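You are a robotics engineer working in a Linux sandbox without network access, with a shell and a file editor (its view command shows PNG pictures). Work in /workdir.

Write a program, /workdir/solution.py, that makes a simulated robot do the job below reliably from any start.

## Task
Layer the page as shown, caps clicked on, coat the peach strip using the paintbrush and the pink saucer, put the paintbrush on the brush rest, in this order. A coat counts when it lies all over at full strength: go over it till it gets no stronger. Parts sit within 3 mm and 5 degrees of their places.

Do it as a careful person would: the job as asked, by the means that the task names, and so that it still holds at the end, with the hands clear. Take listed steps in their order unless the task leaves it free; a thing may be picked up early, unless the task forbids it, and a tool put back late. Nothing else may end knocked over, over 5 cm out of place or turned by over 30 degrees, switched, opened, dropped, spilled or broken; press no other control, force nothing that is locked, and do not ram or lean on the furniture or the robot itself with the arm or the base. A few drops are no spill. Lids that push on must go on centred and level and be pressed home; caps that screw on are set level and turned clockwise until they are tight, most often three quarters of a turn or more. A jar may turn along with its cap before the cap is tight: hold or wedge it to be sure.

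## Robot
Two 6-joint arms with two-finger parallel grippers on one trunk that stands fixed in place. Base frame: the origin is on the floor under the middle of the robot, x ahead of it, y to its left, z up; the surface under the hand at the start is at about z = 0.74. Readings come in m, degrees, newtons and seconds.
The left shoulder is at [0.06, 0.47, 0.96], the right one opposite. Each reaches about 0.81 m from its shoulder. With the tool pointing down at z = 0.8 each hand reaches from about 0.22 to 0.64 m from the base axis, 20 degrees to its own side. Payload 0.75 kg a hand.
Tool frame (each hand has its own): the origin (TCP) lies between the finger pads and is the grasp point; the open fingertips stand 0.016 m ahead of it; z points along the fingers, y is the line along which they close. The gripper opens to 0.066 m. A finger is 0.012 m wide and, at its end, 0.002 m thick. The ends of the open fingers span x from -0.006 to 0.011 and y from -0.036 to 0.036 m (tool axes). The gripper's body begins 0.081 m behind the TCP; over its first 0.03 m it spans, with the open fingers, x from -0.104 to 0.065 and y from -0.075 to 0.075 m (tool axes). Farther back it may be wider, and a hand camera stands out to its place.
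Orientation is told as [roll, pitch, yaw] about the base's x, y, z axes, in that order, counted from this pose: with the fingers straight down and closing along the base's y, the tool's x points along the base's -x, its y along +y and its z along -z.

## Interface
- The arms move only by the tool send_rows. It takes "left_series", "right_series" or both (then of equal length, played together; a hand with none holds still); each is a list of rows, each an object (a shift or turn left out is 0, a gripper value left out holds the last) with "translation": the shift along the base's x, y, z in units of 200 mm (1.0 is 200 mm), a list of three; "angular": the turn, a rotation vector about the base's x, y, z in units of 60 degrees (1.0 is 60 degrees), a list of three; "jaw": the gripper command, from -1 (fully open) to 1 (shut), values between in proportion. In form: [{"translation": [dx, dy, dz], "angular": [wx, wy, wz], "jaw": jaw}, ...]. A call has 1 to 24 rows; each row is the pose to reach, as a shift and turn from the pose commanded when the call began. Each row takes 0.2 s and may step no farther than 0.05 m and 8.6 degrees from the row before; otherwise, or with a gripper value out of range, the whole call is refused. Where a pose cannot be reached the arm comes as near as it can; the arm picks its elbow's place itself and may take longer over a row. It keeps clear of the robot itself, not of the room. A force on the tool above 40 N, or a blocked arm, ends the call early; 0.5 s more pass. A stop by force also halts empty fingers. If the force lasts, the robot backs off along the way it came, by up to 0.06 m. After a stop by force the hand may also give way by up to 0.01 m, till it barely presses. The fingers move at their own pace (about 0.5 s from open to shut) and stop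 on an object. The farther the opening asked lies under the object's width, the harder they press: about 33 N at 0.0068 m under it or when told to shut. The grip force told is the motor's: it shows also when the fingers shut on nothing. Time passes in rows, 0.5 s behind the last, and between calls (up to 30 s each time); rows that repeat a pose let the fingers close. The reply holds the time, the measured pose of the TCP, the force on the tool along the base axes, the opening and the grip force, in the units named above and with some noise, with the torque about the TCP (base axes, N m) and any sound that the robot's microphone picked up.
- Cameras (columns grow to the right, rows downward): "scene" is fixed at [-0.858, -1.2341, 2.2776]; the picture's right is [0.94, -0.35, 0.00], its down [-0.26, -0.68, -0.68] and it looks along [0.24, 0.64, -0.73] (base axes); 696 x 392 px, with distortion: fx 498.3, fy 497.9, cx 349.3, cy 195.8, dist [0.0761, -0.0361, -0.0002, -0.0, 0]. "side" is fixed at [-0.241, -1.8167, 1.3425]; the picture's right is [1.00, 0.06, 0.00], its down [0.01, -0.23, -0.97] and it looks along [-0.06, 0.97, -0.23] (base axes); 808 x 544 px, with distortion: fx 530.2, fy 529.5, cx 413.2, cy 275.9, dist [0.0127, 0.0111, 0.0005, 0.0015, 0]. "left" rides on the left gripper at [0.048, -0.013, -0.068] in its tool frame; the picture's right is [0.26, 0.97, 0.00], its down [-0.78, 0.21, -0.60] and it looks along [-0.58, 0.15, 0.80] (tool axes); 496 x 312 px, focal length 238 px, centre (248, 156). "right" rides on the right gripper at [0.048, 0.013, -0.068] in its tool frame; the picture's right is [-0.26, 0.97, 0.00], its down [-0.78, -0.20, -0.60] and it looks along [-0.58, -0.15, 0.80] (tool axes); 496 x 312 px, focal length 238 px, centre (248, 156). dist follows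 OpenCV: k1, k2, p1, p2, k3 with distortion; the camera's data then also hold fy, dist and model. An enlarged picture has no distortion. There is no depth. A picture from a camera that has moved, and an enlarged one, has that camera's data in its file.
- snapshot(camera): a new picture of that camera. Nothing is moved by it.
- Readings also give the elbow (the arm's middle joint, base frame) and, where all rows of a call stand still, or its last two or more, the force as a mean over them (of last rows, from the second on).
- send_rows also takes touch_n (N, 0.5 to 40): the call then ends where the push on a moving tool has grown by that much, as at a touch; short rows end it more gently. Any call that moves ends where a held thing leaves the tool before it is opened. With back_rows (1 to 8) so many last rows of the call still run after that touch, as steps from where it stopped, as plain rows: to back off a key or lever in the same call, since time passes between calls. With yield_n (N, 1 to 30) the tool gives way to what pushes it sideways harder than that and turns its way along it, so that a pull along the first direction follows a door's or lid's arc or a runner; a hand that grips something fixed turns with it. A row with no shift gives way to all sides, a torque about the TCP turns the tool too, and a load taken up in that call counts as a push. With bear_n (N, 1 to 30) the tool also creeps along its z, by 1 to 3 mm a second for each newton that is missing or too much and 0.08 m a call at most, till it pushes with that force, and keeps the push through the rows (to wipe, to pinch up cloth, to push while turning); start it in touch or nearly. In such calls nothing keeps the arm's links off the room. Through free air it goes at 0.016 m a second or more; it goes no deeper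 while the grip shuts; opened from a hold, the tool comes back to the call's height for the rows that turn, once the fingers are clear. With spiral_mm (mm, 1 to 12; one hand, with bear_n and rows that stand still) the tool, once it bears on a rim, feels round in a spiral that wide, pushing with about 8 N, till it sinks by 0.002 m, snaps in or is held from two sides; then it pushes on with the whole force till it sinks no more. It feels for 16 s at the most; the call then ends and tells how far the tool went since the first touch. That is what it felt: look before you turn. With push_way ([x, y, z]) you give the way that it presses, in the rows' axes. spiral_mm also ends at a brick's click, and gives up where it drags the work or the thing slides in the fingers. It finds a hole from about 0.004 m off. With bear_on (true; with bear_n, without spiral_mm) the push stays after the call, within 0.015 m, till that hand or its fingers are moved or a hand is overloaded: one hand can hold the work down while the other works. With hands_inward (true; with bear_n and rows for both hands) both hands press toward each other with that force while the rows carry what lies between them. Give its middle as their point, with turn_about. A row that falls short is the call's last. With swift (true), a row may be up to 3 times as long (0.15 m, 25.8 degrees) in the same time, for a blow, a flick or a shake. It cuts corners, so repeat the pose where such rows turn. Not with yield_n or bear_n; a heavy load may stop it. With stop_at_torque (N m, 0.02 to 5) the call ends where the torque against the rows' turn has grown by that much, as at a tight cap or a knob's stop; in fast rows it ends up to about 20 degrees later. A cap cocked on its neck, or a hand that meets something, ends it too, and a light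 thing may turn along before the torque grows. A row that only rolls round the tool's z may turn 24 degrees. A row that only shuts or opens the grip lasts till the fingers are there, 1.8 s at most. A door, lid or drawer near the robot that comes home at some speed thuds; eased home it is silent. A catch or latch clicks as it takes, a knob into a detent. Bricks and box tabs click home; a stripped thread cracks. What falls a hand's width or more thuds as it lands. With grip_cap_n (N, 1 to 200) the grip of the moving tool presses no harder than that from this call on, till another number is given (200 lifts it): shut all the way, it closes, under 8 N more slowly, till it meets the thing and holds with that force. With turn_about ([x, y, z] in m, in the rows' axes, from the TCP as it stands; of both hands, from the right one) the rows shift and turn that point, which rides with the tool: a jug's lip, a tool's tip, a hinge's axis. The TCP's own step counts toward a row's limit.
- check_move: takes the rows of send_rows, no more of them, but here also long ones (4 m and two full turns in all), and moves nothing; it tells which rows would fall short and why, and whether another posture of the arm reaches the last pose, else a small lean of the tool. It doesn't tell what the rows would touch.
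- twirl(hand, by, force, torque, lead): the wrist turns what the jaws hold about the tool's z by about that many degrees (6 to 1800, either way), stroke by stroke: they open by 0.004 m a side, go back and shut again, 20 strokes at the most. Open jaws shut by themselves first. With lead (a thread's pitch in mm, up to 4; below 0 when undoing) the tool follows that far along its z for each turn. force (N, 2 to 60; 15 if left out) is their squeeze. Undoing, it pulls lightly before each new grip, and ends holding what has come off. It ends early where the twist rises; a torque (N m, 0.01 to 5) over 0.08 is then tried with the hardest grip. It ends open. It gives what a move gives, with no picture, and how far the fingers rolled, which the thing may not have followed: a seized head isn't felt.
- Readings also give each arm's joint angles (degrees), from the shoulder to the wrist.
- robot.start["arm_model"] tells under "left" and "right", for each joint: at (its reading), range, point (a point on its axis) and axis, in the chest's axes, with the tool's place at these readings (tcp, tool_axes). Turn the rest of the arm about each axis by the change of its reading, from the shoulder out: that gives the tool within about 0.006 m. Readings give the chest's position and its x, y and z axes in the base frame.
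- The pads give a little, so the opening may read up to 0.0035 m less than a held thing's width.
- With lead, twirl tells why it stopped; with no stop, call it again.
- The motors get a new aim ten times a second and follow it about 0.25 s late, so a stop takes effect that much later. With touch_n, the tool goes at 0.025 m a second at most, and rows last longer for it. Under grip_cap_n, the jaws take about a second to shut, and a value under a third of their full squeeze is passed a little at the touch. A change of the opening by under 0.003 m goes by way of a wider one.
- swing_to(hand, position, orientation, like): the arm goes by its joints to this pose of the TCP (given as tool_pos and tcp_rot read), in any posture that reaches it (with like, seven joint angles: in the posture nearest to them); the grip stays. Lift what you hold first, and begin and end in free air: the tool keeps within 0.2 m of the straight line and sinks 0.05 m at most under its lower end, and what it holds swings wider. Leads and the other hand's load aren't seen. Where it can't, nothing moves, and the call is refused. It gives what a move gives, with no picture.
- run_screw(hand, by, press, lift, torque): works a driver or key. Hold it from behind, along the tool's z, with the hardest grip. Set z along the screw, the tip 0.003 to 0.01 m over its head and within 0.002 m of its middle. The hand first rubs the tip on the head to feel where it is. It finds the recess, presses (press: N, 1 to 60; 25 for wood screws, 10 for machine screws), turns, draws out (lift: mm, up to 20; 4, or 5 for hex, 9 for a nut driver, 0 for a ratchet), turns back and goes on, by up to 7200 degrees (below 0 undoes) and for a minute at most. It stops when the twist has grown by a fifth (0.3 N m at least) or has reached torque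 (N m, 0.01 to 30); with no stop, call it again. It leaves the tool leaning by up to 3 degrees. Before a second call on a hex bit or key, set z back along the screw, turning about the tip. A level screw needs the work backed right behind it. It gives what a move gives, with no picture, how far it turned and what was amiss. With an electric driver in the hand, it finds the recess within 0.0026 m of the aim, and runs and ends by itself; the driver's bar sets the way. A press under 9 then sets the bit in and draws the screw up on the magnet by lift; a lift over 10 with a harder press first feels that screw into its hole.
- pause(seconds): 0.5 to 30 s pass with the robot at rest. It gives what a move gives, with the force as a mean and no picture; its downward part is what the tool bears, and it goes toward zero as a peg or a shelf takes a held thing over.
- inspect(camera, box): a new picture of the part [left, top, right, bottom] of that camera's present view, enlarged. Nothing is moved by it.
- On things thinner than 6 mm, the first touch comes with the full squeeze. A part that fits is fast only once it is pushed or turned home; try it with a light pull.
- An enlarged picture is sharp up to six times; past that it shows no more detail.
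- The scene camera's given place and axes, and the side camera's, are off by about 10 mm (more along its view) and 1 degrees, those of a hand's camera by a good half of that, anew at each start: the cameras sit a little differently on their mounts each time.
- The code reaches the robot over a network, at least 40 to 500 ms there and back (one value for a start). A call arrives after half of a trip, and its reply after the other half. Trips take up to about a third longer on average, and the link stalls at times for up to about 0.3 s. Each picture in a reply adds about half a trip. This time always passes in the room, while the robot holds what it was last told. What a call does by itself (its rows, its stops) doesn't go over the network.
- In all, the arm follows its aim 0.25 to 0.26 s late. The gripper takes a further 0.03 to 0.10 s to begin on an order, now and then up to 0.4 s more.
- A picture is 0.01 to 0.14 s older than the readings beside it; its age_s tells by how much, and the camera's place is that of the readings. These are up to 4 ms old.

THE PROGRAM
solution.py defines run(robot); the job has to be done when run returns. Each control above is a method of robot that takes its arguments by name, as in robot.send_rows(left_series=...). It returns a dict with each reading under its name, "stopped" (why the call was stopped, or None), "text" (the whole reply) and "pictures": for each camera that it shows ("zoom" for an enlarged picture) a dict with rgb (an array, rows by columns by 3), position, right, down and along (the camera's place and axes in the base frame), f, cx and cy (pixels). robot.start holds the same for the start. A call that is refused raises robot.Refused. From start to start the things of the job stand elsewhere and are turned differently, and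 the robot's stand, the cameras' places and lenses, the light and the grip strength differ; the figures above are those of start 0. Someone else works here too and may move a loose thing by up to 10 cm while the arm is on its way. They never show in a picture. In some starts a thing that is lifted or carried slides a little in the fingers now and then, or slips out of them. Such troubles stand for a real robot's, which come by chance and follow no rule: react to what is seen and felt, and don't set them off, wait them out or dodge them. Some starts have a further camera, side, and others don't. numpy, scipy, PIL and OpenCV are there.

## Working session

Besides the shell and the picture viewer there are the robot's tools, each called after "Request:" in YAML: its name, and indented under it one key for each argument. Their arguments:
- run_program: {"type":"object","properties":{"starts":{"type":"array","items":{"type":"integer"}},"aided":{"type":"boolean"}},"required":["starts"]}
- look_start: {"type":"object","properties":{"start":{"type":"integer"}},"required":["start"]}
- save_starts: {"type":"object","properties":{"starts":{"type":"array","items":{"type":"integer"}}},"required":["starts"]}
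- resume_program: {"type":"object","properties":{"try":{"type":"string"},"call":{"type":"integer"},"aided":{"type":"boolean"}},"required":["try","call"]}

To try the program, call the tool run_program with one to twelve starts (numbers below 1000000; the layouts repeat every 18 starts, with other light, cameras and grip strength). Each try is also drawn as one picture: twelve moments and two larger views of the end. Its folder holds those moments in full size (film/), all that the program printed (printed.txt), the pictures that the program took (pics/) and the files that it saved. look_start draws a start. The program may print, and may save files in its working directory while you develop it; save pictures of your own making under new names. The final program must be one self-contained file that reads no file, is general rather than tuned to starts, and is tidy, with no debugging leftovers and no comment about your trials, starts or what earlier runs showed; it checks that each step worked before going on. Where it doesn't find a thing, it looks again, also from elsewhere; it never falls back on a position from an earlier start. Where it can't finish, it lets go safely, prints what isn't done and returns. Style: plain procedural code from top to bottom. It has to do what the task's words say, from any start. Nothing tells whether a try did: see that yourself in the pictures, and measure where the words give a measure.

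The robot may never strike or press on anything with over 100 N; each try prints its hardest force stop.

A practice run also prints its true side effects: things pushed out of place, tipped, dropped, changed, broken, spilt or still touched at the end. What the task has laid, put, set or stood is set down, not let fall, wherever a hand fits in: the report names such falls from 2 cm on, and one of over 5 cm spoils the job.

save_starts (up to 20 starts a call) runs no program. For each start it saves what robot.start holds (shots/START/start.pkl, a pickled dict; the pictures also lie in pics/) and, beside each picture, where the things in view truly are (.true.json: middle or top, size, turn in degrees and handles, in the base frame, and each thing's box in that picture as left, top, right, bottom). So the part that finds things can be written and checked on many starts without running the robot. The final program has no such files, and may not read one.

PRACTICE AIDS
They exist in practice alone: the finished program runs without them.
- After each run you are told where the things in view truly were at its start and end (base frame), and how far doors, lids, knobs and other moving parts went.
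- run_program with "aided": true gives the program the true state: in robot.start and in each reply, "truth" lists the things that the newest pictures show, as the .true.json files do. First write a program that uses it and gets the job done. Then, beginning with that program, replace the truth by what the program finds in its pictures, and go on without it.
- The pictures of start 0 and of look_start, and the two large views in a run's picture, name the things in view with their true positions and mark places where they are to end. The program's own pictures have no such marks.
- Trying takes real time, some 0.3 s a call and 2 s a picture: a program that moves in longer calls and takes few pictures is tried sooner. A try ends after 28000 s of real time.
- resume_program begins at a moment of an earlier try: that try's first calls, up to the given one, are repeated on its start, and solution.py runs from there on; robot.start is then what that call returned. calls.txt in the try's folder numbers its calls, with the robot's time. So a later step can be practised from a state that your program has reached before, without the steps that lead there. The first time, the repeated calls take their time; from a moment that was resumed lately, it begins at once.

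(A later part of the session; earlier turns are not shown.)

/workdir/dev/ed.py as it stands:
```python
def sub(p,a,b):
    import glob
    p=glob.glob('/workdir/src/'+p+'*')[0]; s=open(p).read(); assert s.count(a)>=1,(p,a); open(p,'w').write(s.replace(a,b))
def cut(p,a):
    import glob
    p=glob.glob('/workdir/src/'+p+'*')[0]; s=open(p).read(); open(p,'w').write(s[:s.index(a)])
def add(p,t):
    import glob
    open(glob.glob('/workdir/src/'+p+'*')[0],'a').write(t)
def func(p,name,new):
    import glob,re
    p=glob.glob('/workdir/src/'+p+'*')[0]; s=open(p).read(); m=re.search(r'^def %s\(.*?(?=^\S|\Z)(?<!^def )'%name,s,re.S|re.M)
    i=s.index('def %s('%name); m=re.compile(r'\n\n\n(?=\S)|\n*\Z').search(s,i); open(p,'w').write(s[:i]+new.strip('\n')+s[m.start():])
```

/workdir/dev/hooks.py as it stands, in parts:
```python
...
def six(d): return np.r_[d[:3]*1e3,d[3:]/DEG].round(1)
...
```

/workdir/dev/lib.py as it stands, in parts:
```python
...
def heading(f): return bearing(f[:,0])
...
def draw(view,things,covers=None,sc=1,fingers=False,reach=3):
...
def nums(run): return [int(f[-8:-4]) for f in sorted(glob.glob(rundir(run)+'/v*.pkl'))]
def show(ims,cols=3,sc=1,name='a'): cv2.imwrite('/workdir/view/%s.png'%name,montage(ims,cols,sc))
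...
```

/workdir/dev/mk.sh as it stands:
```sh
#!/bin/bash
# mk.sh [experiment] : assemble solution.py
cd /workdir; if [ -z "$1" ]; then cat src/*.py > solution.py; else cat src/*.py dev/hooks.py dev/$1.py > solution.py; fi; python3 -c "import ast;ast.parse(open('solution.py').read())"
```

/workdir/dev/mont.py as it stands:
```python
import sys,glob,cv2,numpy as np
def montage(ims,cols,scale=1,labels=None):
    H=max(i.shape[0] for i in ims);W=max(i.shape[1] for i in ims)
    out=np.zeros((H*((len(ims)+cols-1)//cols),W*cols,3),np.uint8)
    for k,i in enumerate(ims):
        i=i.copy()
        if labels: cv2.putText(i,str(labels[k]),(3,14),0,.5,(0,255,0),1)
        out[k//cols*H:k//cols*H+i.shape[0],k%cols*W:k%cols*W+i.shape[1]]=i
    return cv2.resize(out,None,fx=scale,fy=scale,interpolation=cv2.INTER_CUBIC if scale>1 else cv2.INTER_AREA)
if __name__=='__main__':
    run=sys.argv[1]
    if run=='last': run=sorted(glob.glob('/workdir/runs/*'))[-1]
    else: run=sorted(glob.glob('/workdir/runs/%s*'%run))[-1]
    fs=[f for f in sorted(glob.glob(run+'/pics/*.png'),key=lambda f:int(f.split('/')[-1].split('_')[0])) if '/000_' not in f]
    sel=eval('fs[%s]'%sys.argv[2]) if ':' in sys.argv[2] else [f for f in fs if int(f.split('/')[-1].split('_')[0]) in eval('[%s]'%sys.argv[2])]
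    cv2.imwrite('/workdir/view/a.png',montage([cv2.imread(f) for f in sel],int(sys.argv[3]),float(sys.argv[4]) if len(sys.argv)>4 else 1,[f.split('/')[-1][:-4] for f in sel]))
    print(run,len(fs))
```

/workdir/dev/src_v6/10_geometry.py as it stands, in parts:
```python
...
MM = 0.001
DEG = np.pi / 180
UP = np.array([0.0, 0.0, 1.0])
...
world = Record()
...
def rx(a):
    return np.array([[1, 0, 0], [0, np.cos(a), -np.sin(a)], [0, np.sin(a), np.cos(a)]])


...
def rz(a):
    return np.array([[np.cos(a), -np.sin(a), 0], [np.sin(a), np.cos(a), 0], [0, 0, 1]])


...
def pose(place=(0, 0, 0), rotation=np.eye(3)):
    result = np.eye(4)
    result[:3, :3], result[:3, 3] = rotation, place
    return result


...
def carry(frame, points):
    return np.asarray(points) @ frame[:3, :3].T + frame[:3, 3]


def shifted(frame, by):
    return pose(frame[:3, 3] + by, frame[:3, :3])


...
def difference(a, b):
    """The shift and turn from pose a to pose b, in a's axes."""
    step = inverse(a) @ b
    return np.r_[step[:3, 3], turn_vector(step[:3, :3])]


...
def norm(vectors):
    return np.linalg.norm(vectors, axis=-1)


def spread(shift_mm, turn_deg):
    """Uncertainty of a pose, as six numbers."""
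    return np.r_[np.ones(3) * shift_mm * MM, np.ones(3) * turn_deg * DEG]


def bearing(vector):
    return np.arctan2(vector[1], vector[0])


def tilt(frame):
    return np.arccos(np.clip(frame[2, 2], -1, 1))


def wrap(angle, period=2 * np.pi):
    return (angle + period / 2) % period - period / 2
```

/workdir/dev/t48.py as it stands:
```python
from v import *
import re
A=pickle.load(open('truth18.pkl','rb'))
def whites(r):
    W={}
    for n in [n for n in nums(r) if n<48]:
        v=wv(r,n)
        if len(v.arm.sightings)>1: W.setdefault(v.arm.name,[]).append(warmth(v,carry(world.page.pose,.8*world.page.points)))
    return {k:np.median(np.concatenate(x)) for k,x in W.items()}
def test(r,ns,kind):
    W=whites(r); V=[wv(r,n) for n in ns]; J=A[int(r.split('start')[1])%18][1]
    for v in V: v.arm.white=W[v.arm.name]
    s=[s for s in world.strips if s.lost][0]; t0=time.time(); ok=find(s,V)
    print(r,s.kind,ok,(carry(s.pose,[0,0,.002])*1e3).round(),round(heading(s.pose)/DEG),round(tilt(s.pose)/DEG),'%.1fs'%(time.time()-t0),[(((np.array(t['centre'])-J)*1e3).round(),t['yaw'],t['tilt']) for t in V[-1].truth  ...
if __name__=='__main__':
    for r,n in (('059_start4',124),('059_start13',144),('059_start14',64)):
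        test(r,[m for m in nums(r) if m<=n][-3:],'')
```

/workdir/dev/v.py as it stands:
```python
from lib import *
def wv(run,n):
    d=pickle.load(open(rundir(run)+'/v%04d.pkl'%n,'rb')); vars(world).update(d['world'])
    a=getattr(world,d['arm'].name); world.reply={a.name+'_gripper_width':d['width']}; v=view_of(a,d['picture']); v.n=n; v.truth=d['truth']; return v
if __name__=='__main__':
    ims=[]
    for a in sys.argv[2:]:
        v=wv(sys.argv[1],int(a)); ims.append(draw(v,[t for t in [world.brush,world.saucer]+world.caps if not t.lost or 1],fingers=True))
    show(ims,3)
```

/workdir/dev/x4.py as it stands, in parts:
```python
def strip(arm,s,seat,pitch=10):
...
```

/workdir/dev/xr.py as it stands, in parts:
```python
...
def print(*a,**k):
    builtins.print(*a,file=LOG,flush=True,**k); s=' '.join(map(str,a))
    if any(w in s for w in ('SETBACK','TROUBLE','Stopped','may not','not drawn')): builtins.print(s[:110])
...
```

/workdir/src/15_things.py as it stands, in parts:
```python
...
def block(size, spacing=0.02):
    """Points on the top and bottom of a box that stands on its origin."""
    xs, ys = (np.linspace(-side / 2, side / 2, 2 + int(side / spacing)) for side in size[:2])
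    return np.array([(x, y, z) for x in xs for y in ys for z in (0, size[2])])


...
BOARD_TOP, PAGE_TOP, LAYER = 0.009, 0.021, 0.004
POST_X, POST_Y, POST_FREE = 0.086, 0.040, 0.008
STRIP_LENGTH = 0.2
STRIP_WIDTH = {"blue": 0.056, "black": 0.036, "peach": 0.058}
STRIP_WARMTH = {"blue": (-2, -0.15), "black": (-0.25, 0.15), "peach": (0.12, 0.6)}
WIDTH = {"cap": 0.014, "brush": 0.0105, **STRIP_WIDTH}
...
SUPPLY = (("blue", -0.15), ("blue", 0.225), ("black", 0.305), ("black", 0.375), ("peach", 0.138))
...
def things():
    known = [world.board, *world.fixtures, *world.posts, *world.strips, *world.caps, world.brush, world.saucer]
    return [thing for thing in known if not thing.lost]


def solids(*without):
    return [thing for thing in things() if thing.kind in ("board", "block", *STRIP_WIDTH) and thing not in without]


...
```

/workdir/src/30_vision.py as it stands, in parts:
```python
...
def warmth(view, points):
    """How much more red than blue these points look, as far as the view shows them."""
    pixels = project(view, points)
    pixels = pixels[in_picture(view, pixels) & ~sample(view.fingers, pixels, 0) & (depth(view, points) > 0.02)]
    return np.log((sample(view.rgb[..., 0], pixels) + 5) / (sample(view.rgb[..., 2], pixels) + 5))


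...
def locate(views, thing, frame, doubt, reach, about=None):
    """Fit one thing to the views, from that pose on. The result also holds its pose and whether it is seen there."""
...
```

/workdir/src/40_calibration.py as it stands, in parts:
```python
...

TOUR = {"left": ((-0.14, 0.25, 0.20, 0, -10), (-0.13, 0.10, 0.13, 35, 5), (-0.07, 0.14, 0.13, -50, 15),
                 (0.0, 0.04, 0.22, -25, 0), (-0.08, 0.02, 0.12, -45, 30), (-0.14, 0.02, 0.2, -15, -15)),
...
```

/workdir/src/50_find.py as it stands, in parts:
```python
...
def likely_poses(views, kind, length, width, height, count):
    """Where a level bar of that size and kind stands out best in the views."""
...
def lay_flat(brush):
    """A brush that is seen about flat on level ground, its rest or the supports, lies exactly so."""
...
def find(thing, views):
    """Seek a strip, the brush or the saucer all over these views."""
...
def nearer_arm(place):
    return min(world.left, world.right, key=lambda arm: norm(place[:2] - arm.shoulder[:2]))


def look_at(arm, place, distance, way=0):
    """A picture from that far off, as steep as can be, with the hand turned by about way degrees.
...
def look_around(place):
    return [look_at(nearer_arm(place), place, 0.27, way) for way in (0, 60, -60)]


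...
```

```bash
cd /workdir/dev; cat > t49.py <<'E'
from t48 import *
import lib
r='059_start4'; ns=[116,120,124]; print([m for m in nums(r) if 110<m<=124])
W=whites(r); ns=[m for m in nums(r) if m<=124][-3:]; V=[wv(r,n) for n in ns]
for v in V: v.arm.white=W[v.arm.name]
s=[s for s in world.strips if s.lost][0]
_l=lib.locate
def loc(views,thing,frame,*a,**k):
    f=_l(views,thing,frame,*a,**k)
    if f.share>.3: print((frame[:3,3]*1e3).round(),round(heading(frame)/DEG),round(tilt(frame)/DEG),'->',(f.pose[:3,3]*1e3).round(),round(heading(f.pose)/DEG),round(tilt(f.pose)/DEG),f.count,'%.2f'%f.share,f.seen)
    return f
lib.locate=loc; find(s,V)
T=pose([-.001,.009,.033],rz(7*DEG)@rx(-22*DEG)); loc(V,s,T,spread(3,3),6); T=pose([-.001,.009,.033],rz(7*DEG)@rx(22*DEG)); loc(V,s,T,spread(3,3),6)
show([draw(v,[s],solids(s),sc=1.3) for v in V],2)
E
python3 t49.py
```

```text
[116, 120, 124]
[-2. 14. 12.] 8 20 -> [-5. 13. 13.] 8 21 1 1.00 False
[29. 18. 12.] 4 20 -> [10. 19. 21.] 3 21 12 0.32 False
[-32.  12.  12.] 8 0 -> [-43.  10.  17.] 6 6 7 0.70 False
[-32.  12.  12.] 8 20 -> [-39.  15.  23.] 9 18 7 0.64 False
[-32.  12.  12.] 8 20 -> [-42.   9.  16.] 5 11 4 0.31 False
[ 1. 10. 30.] 8 0 -> [-7.  6. 36.] 4 10 153 0.56 True
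[ 1. 10. 30.] 8 20 -> [-7.  6. 38.] 4 14 158 0.57 True
[ 1. 10. 30.] 8 20 -> [-6.  7. 34.] 4 22 161 0.59 False
[32. 15. 30.] 8 0 -> [16.  9. 43.] 6 27 201 0.67 False
[32. 15. 30.] 8 20 -> [29.  9. 47.] 6 29 197 0.66 True
[32. 15. 30.] 8 20 -> [31.  8. 44.] 5 18 145 0.49 True
[-29.   8.  30.] 8 0 -> [-18.   6.  29.] 3 13 157 0.61 False
[-29.   8.  30.] 8 20 -> [-18.   5.  33.] 3 12 148 0.57 True
[-29.   8.  30.] 8 20 -> [-10.   7.  32.] 3 22 157 0.59 False
[65. 21. 30.] 4 0 -> [40. 14. 33.] 7 39 153 0.55 False
[65. 21. 30.] 4 20 -> [37. 12. 36.] 7 24 179 0.62 True
[65. 21. 30.] 4 20 -> [34. 10. 38.] 5 17 139 0.48 True
[ 0.  0. 21.] 0 0 -> [-4.  6. 34.] 6 3 105 0.70 True
[ 0.  0. 21.] 0 20 -> [-0.  5. 31.] 4 22 82 0.55 True
[ 0.  0. 21.] 0 20 -> [-4.  8. 31.] 6 18 108 0.77 True
[  0. 375.  21.] 0 20 -> [  0. 369.  12.] 0 15 10 0.62 False
[  0. 375.  21.] 0 20 -> [  0. 374.  18.] 0 21 12 0.75 False
[  0. 138.  21.] 0 0 -> [  6. 132.  14.] 4 4 27 0.36 False
[  0. 138.  21.] 0 20 -> [ -6. 121.  18.] 1 12 42 0.47 False
[-1.  9. 33.] 7 22 -> [-3.  8. 34.] 6 24 208 0.76 True
[-1.  9. 33.] 7 22 -> [-3. 10. 28.] 6 36 180 0.67 False
```

View /workdir/view/a.png

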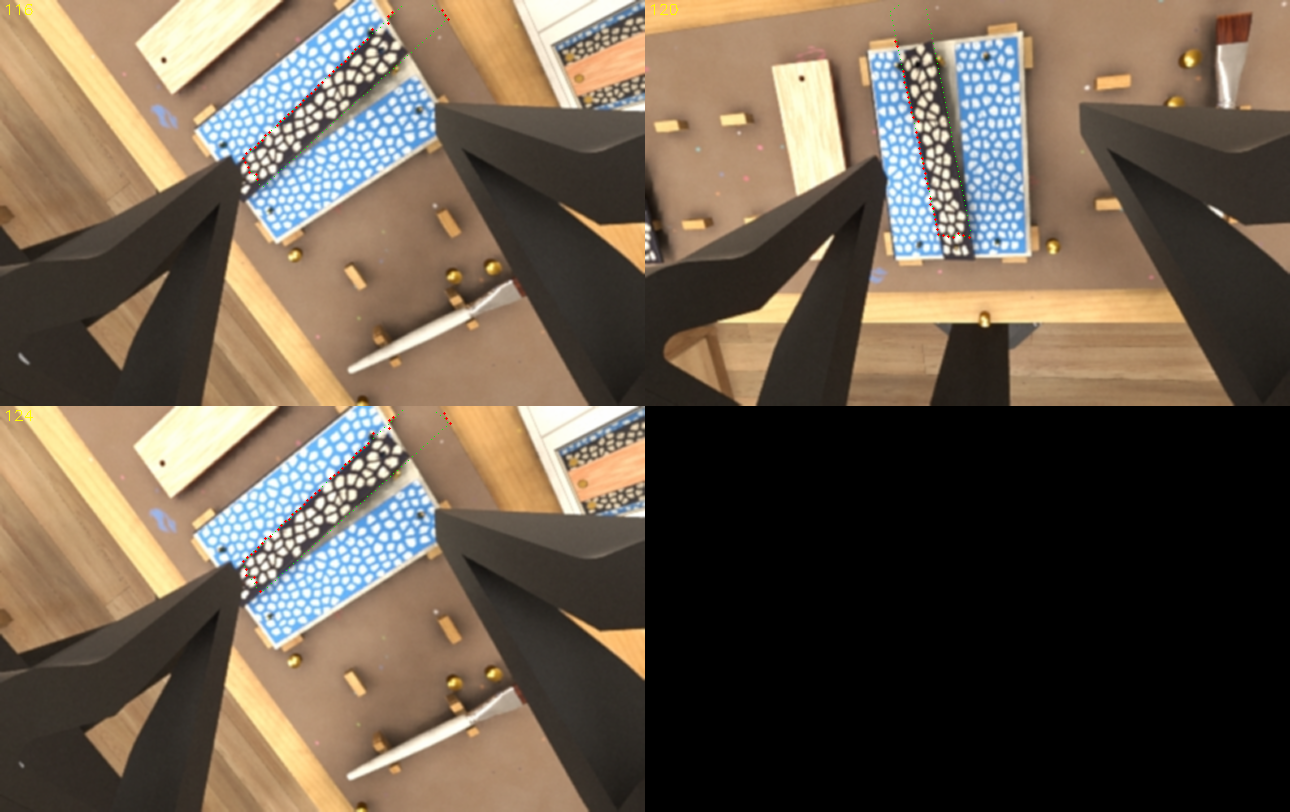

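```bash
cd /workdir/dev; cat > e73.py <<'E'
from ed import *
func('50','has_colour','''
def hue_shares(views, strip, frame):
    """How much of a strip's face at that pose has the right hue in these views, piece by piece along it."""
    shares, (low, high) = [], STRIP_WARMTH[strip.kind]
    for x in np.linspace(-0.086, 0.086, 8):
        piece = carry(frame, block((0.024, STRIP_WIDTH[strip.kind] - 0.008, 0), 0.004) + [x, 0, LAYER])
        hues = np.concatenate([warmth(view, piece) - view.arm.white for view in views])
        shares += [np.mean((hues > low) & (hues < high))] if len(hues) else []
    return np.array(shares or [0])


def strip_fits(strip, views):
    """Fits of a strip to the views: where it stands out, where it was, and on posts or supports, flat or on edge."""
    frames = [frame for height in (0.016, 0.034)
              for frame in likely_poses(views, strip.kind, STRIP_LENGTH, STRIP_WIDTH[strip.kind], height, 5)]
    frames = [pose(frame[:3, 3] - LAYER * UP, rz(wrap(bearing(frame[:, 0]), np.pi))) for frame in frames]
    frames += [pose([0, y, PAGE_TOP + 2 * LAYER]) for y in (-POST_Y, 0, POST_Y)] + [pose([0, y, PAGE_TOP]) for _, y in SUPPLY]
    fits, doubt = [], np.r_[8 * MM, 6 * MM, 8 * MM, 10 * DEG, 4 * DEG, 4 * DEG]
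    for frame, roll in product(frames + [strip.pose], (0, -20, 20)):
        if hue_shares(views, strip, frame).mean() > 0.6:
            fit = locate(views, strip, frame @ pose(rotation=rx(roll * DEG)), doubt, 13)
            fits.append(locate(views, strip, fit.pose, doubt / 2, 6))
            fits[-1].count *= hue_shares(views, strip, fits[-1].pose).min() - 0.35
    return fits
''')
func('50','find','''
def find(thing, views):
    """Seek a strip, the brush or the saucer all over these views."""
    if thing is world.brush:
        doubt = np.r_[12 * MM, 5 * MM, 8 * MM, 5 * DEG, 8 * DEG, 4 * DEG]
        fits = [locate(views, thing, frame @ pose(rotation=rz(way)), doubt, 13)
                for frame in likely_poses(views, "handle", 0.19, 0.012, 0.024, 3) for way in (0, np.pi)]
    elif thing is world.saucer:
        doubt = np.r_[8 * MM, 8 * MM, 5 * MM, 8 * DEG, 8 * DEG, 0.1 * DEG]
        fits = [locate(views, thing, shifted(frame, -4 * MM * UP), doubt, 13)
                for frame in likely_poses(views, "paint", 0.056, 0.056, 0.018, 1)]
    else:
        fits = strip_fits(thing, views)
    twins = [other for other in things() if other.kind == thing.kind and other is not thing]
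    fits = [fit for fit in fits if fit.seen and fit.count > 0 and all(norm(twin.pose[:2, 3] - fit.pose[:2, 3]) > 0.025 for twin in twins)]
    if fits:
        thing.pose, thing.lost = max(fits, key=lambda fit: fit.count).pose, False
        if thing is world.brush:
            lay_flat(thing)
    return bool(fits)
''')
E
python3 e73.py; python3 t48.py; cat t32.py | head -20; python3 t36.py 2>&1 | tail -5
```

```text
059_start4 black True [-8.  6. 41.] 3 15 2.3s [(array([-1.,  9., 35.]), -83.0, 22), (array([  0., 375.,  23.]), -90.0, 0)]
059_start13 peach True [-177.  197.   -4.] -91 28 2.9s [(array([ -2., 138.,  23.]), -90.0, 0)]
059_start14 blue True [ -3. -79.  23.] -5 18 2.6s [(array([  0., 225.,  23.]), -90.0, 0), (array([ -3., -78.,  21.]), -96.0, 16)]
from t20 import *
import lib
R={}
for k in (0,2,5,7,10,13,16):
    V=tour(k); lay_out_board(); 
    for r,z in ((32,4),(33,4),(33.5,4),(34,4),(33.5,2.5)):
        PARTS['saucer']=(('paint',turned(((r,z),),36)),)
        find(world.saucer,V[:9]); s=world.saucer
        f=locate(V[:9],s,s.pose,np.r_[8*MM,8*MM,5*MM,8*DEG,8*DEG,.1*DEG],4)
        print(k,r,z,((f.pose[:3,3]-ts(k)['p'])*1e3).round(1),'tilt %.1f/%d'%(tilt(f.pose)/DEG,ts(k)['tilt']),f.count,'%.2f'%f.share)
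13 515 l pitch 34 prior [-0.1 -1.7 -1.1] fit [-1.1 -1.3  1.9] tilt 1.5/0 cap in tool [ 4.4  0.5 20.3] True
13 551 l pitch 10 prior [ 1.  -2.9  0. ] fit [ 0.5 -2.6  2.4] tilt 1.0/0 cap in tool [ 3.2  0.3 17.1] True
13 580 l pitch 9 prior [ 0.9 -2.   0.7] fit [-0.4 -1.8  1.9] tilt 0.7/0 cap in tool [ 2.1  0.2 14.7] True
13 612 l pitch 27 prior [ 2.6 -1.4 -1.4] fit [ 0.4 -0.9  2.2] tilt 0.4/0 cap in tool [ 2.3  0.5 18.6] True
13 643 l pitch 0 prior [ 1.4 -1.5  0.3] fit [ 0.8 -1.3  1.4] tilt 1.7/0 cap in tool [ 3.2  0.2 13.8] True
```

```bash
cd /workdir/dev; python3 - <<'E'
from ed import *
sub('15','"peach": (0.12, 0.6)','"peach": (0.03, 0.6)')
sub('50','''            fits.append(locate(views, strip, fit.pose, doubt / 2, 6))
            fits[-1].count *= hue_shares(views, strip, fits[-1].pose).min() - 0.35
''','''            fit = locate(views, strip, fit.pose, doubt / 2, 6)
            fit.count *= (hue_shares(views, strip, fit.pose).min() - 0.35) / (0.1 + norm((fit.pose - strip.pose)[:2, 3]))
            fits += [fit] * int(carry(fit.pose, strip.points)[:, 2].min() > -0.004)
''')
E
cat >> t48.py <<'E'
    for k in (1,2,5,8,10,13):
        r='059_start%d'%k; W=whites(r); ns=[n for n in nums(r) if n<48]; V=[wv(r,n) for n in ns]; V=[v for v in V if len(v.arm.sightings)>2]
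        for v in V: v.arm.white=W[v.arm.name]
        for s in world.strips:
            T=s.pose; s.pose=shifted(T,[.03,.08,0]); s.lost=True; vs=[v for v in V if v.arm.name==('left' if T[1,3]>0 else 'right')]; ok=find(s,vs); print(k,s.kind,ok,six(difference(T,s.pose)).round(),'%.2f'%hue_shares(vs,s,T).min()); s.pose=T; s.lost=False
E
python3 t48.py
```

```text
059_start4 black True [-8.  6. 41.] 3 15 2.3s [(array([-1.,  9., 35.]), -83.0, 22), (array([  0., 375.,  23.]), -90.0, 0)]
059_start13 peach True [ -2. 138.  24.] 0 2 2.9s [(array([ -2., 138.,  23.]), -90.0, 0)]
059_start14 blue True [ -3. -79.  23.] -5 18 2.5s [(array([  0., 225.,  23.]), -90.0, 0), (array([ -3., -78.,  21.]), -96.0, 16)]
1 blue True [ 0. -1.  2. -3. -0. -0.] 0.92
1 blue True [ 4.  1. -3. -0. -1. -0.] 1.00
1 black True [-2. -6.  1. 29. -0.  1.] 1.00
1 black False [30. 80.  0.  0.  0.  0.] 0.00
1 peach True [ 1.  0. -2. -6. -1.  0.] 0.99
2 blue True [-0. -0. -0. -2. -1. -0.] 0.75
2 blue True [ 1.  0. -1. -1. -0. -0.] 1.00
2 black True [-2. -5.  0. 28. -0.  1.] 1.00
2 black False [30. 80.  0.  0.  0.  0.] 0.00
2 peach True [-0.  0. -1. -3. -1.  0.] 0.99
5 blue True [ 0. -0.  2. -1.  1.  0.] 0.97
5 blue True [-1.  0.  1. -2.  0. -0.] 0.67
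5 black False [30. 80.  0.  0.  0.  0.] 1.00
5 black False [30. 80.  0.  0.  0.  0.] 0.00
5 peach True [-0.  1. -1. -3. -0. -0.] 1.00
8 blue True [-1. -2.  4. -1.  1.  0.] 0.98
8 blue True [-0. -0.  1. -1.  0. -0.] 0.98
8 black False [30. 80.  0.  0.  0.  0.] 1.00
8 black False [30. 80.  0.  0.  0.  0.] 0.00
8 peach True [-0.  0. -0. -3. -0. -0.] 0.99
10 blue True [-0. -1.  1. -1. -0.  0.] 0.96
10 blue True [-1.  0.  0. -3. -0. -0.] 0.99
10 black False [30. 80.  0.  0.  0.  0.] 1.00
10 black False [30. 80.  0.  0.  0.  0.] 0.00
10 peach True [-0.  1. -0. -4. -0. -0.] 1.00
13 blue True [ 0.  1. -0. -0. -0. -0.] 0.96
13 blue True [ 1.  0. -0. -1.  0.  0.] 1.00
13 black False [30. 80.  0.  0.  0.  0.] 1.00
13 black False [30. 80.  0.  0.  0.  0.] 0.00
13 peach True [ 0.  0. -1. -4. -1.  0.] 0.99
```

```bash
cd /workdir/dev; python3 - <<'E'
from ed import *
sub('50','''    return [look_at(nearer_arm(place), place, 0.27, way) for way in (0, 60, -60)]''','''    return [look_at(nearer_arm(place), place + [0, by, 0], 0.27, way) for by, way in ((0, 0), (0.08, 60), (-0.08, -60))]''')
sub('50','''/ (0.1 + norm((fit.pose - strip.pose)[:2, 3]))
''','''/ (0.1 + norm((fit.pose - strip.pose)[:2, 3])) / (2 + tilt(fit.pose))
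''')
sub('40','''TOUR = {"left": ((-0.14, 0.25, 0.20, 0, -10), ''','''TOUR = {"left": ((-0.12, 0.36, 0.22, 0, -15), (-0.14, 0.25, 0.20, 0, -10), ''')
E
python3 t48.py 2>&1 | head -3; python3 t23.py 0 4 6 9 13 15 2>&1 | cut -c1-260; ./mk.sh xf
```

```text
059_start4 black True [-8.  6. 41.] 3 15 2.3s [(array([-1.,  9., 35.]), -83.0, 22), (array([  0., 375.,  23.]), -90.0, 0)]
059_start13 peach True [ -2. 138.  24.] 0 2 2.9s [(array([ -2., 138.,  23.]), -90.0, 0)]
059_start14 blue True [ -3. -79.  23.] -5 18 2.5s [(array([  0., 225.,  23.]), -90.0, 0), (array([ -3., -78.,  21.]), -96.0, 16)]
== 0 [0.44 0.05 0.74] 6
  R brush [73, -242] 171/2 2.5 -> [40, -525, 8] 15/0 tilt 2; (0.7s)
  L blue [0, 225] 0/10 6.1 -> 40;  R blue [0, -150] 0/10 6.0 -> -40; (0.5s)  L black [0, 305] 0/0 6.1 -> 40;  L black [0, 375] 0/0 5.9 -> -40; (0.4s)  L peach [0, 138] 0/10 6.4 -> 0; (0.2s)  R cap [136, -112] 39/27 -1.2 -> [-130, -120, 16] 119/27 tilt 0;  L ca
  R cap [129, -246] -1/27 2.7 => 61/27 3.5; (0.6s)
  R cap [50, -276] 0/20 2.9 => 93/20 3.5; (0.4s)
  R cap [21, -314] 28/10 3.4 => 59/10 3.5; (0.4s)
  R cap [-33, -455] 11/0 -0.8 -> [-130, -120, 16] 59/0 tilt 0;  L cap [-130, -120] -65/20 3.2 => -42/20 3.5; (0.6s)
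  L cap [-157, 38] -180/0 -0.8 -> [10, 200, 17] -29/0 tilt 89;  L cap [10, 200] -29/-34 2.1 -> [-10, 200, 18] -60/41 tilt 15;  L cap [-10, 200] -30/0 3.5 => -54/0 3.5; (1.3s)
== 4 [ 0.54 -0.05  0.74] 6
 (0.0s)
  R blue [0, -150] 0/10 6.1 -> -40;  L blue [0, 225] 0/30 5.0 -> 40; (0.5s)  L black [0, 305] 0/20 5.4 -> 40;  R black [0, 40] 0/10 3.6 -> -40;  L black [0, 375] 0/20 5.1 -> 40; (0.8s)  L peach [0, 138] 0/40 4.7 -> 0; (0.2s)  R cap [-133, -329] -30/40 1.6 => 3
  R cap [-186, -20] 9/27 2.4 => 34/27 5.0; (0.6s)
  R cap [-138, -291] 66/10 3.0 => 50/10 5.0; (0.6s)
  R cap [31, -203] 83/0 2.9 => 44/0 5.0; (0.5s)
  R cap [-97, -96] 85/34 2.1 => 37/34 3.5; (0.2s)
  R cap [68, -214] 96/0 1.7 => 47/0 3.5; (0.3s)
== 6 [0.49 0.   0.74] 6
  R brush [-41, -259] 94/6 1.9 -> [40, -540, 8] 0/0 tilt 3; (0.8s)
  R blue [0, -150] 0/10 6.1 -> -40;  L blue [0, 225] 0/10 6.0 -> 40; (0.5s)  L black [0, 305] 0/0 6.1 -> 40;  L black [0, 375] 0/40 4.3 -> -40; (0.4s)  L peach [0, 138] 0/10 6.4 -> 0; (0.2s)  L cap [-165, -12] -1/27 2.6 => -55/27 3.5; (0.4s)
  R cap [-21, -222] -14/27 2.7 => 55/27 3.5; (0.5s)
  R cap [-8, -477] -1/10 3.0 => 86/10 3.5; (0.5s)
  R cap [-139, -262] -25/10 3.3 => 51/10 3.5; (0.4s)
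  R cap [-114, -481] -48/34 2.4 => 42/34 3.5; (0.2s)
  R cap [-129, -354] -54/10 3.2 => 54/10 3.5; (0.2s)
== 9 [0.44 0.1  0.74] 6
  R brush [40, -197] -91/-9 2.2 -> [40, -495, 8] -15/0 tilt 0; (0.5s)
  L blue [0, 225] 0/10 6.0 -> 40;  L blue [0, -150] 0/20 5.4 -> -40; (0.4s)  L black [0, 305] 0/0 6.1 -> 40;  L black [0, 375] 0/0 5.9 -> -40; (0.4s)  L peach [0, 138] 0/10 6.4 -> 0; (0.2s)  L cap [-138, -52] -16/10 3.3 => -51/10 3.5; (0.5s)
  R cap [-9, -281] 38/0 -0.4 -> [-130, -120, 17] 61/0 tilt 0;  L cap [-130, -120] -79/20 3.0 => -87/20 3.5; (1.1s)
  R cap [143, -192] 36/27 -0.8 -> [-130, -120, 17] 91/27 tilt 0;  L cap [-130, -120] -64/10 3.4 => -49/10 3.5; (0.8s)
  R cap [88, -242] 35/10 3.3 => 61/10 3.5; (0.5s)
  R cap [-182, -405] -5/0 -0.6 -> [-130, -120, 16] 61/0 tilt 0;  L cap [-130, -120] -64/10 3.4 => -39/10 3.5; (0.8s)
  R cap [-124, -466] 97/20 2.9 => 63/20 3.5; (0.2s)
== 13 [0.54 0.15 0.74] 6
  R brush [-59, -210] 142/-14 1.5 -> [0, -495, 9] 165/-15 tilt 6; (0.6s)
  L blue [0, 225] 0/10 6.1 -> 40;  L blue [0, -150] 0/30 5.2 -> -40; (0.4s)  L black [0, 305] 0/10 6.1 -> 40;  L black [0, 375] 0/10 5.9 -> -40; (0.4s)  L peach [0, 138] 0/10 6.4 -> 0; (0.2s)  L cap [-176, -141] -56/20 3.0 => -56/20 3.5; (0.4s)
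  L cap [-178, -35] -94/27 2.5 => -32/27 5.0; (0.3s)
  L cap [-109, -256] -57/27 2.3 => -80/27 3.5; (0.3s)
  R cap [-58, -217] 29/10 -1.0 -> [-130, -140, 17] 54/10 tilt 0;  L cap [-130, -140] -53/10 3.3 => -87/10 3.5; (0.8s)
  R cap [21, -275] 65/20 -0.7 -> [-130, -120, 16] 55/20 tilt 0;  L cap [-130, -120] -51/20 2.9 => -29/20 3.5; (0.6s)
  R cap [-115, -412] -15/20 -0.7 -> [-130, -120, 16] 55/20 tilt 0;  L cap [-130, -120] -51/10 3.4 => -39/10 3.5; (0.7s)
== 15 [ 0.44 -0.05  0.74] 6
  R brush [38, -204] -88/-8 1.7 -> [40, -525, 8] 15/0 tilt 1; (0.8s)
  R blue [0, -150] 0/10 6.1 -> -40;  L blue [0, 225] 0/10 5.9 -> 40; (0.5s)  L black [0, 305] 0/10 6.1 -> 40;  L black [0, 375] 0/40 4.0 -> -40; (0.5s)  L peach [0, 138] 0/10 6.0 -> 0; (0.2s)  R cap [141, -134] 29/27 2.7 => 44/27 5.0; (0.7s)
  R cap [-128, -177] -1/10 3.2 => 54/10 3.5; (0.5s)
  R cap [-143, -230] 38/0 3.2 => 57/0 5.0; (0.6s)
  R cap [-106, -479] -12/0 3.2 => 52/0 5.0; (0.4s)
  R cap [144, -103] 16/20 3.2 => 42/20 3.5; (0.2s)
  R cap [-181, -335] 23/0 3.2 => 55/0 3.5; (0.3s)
```

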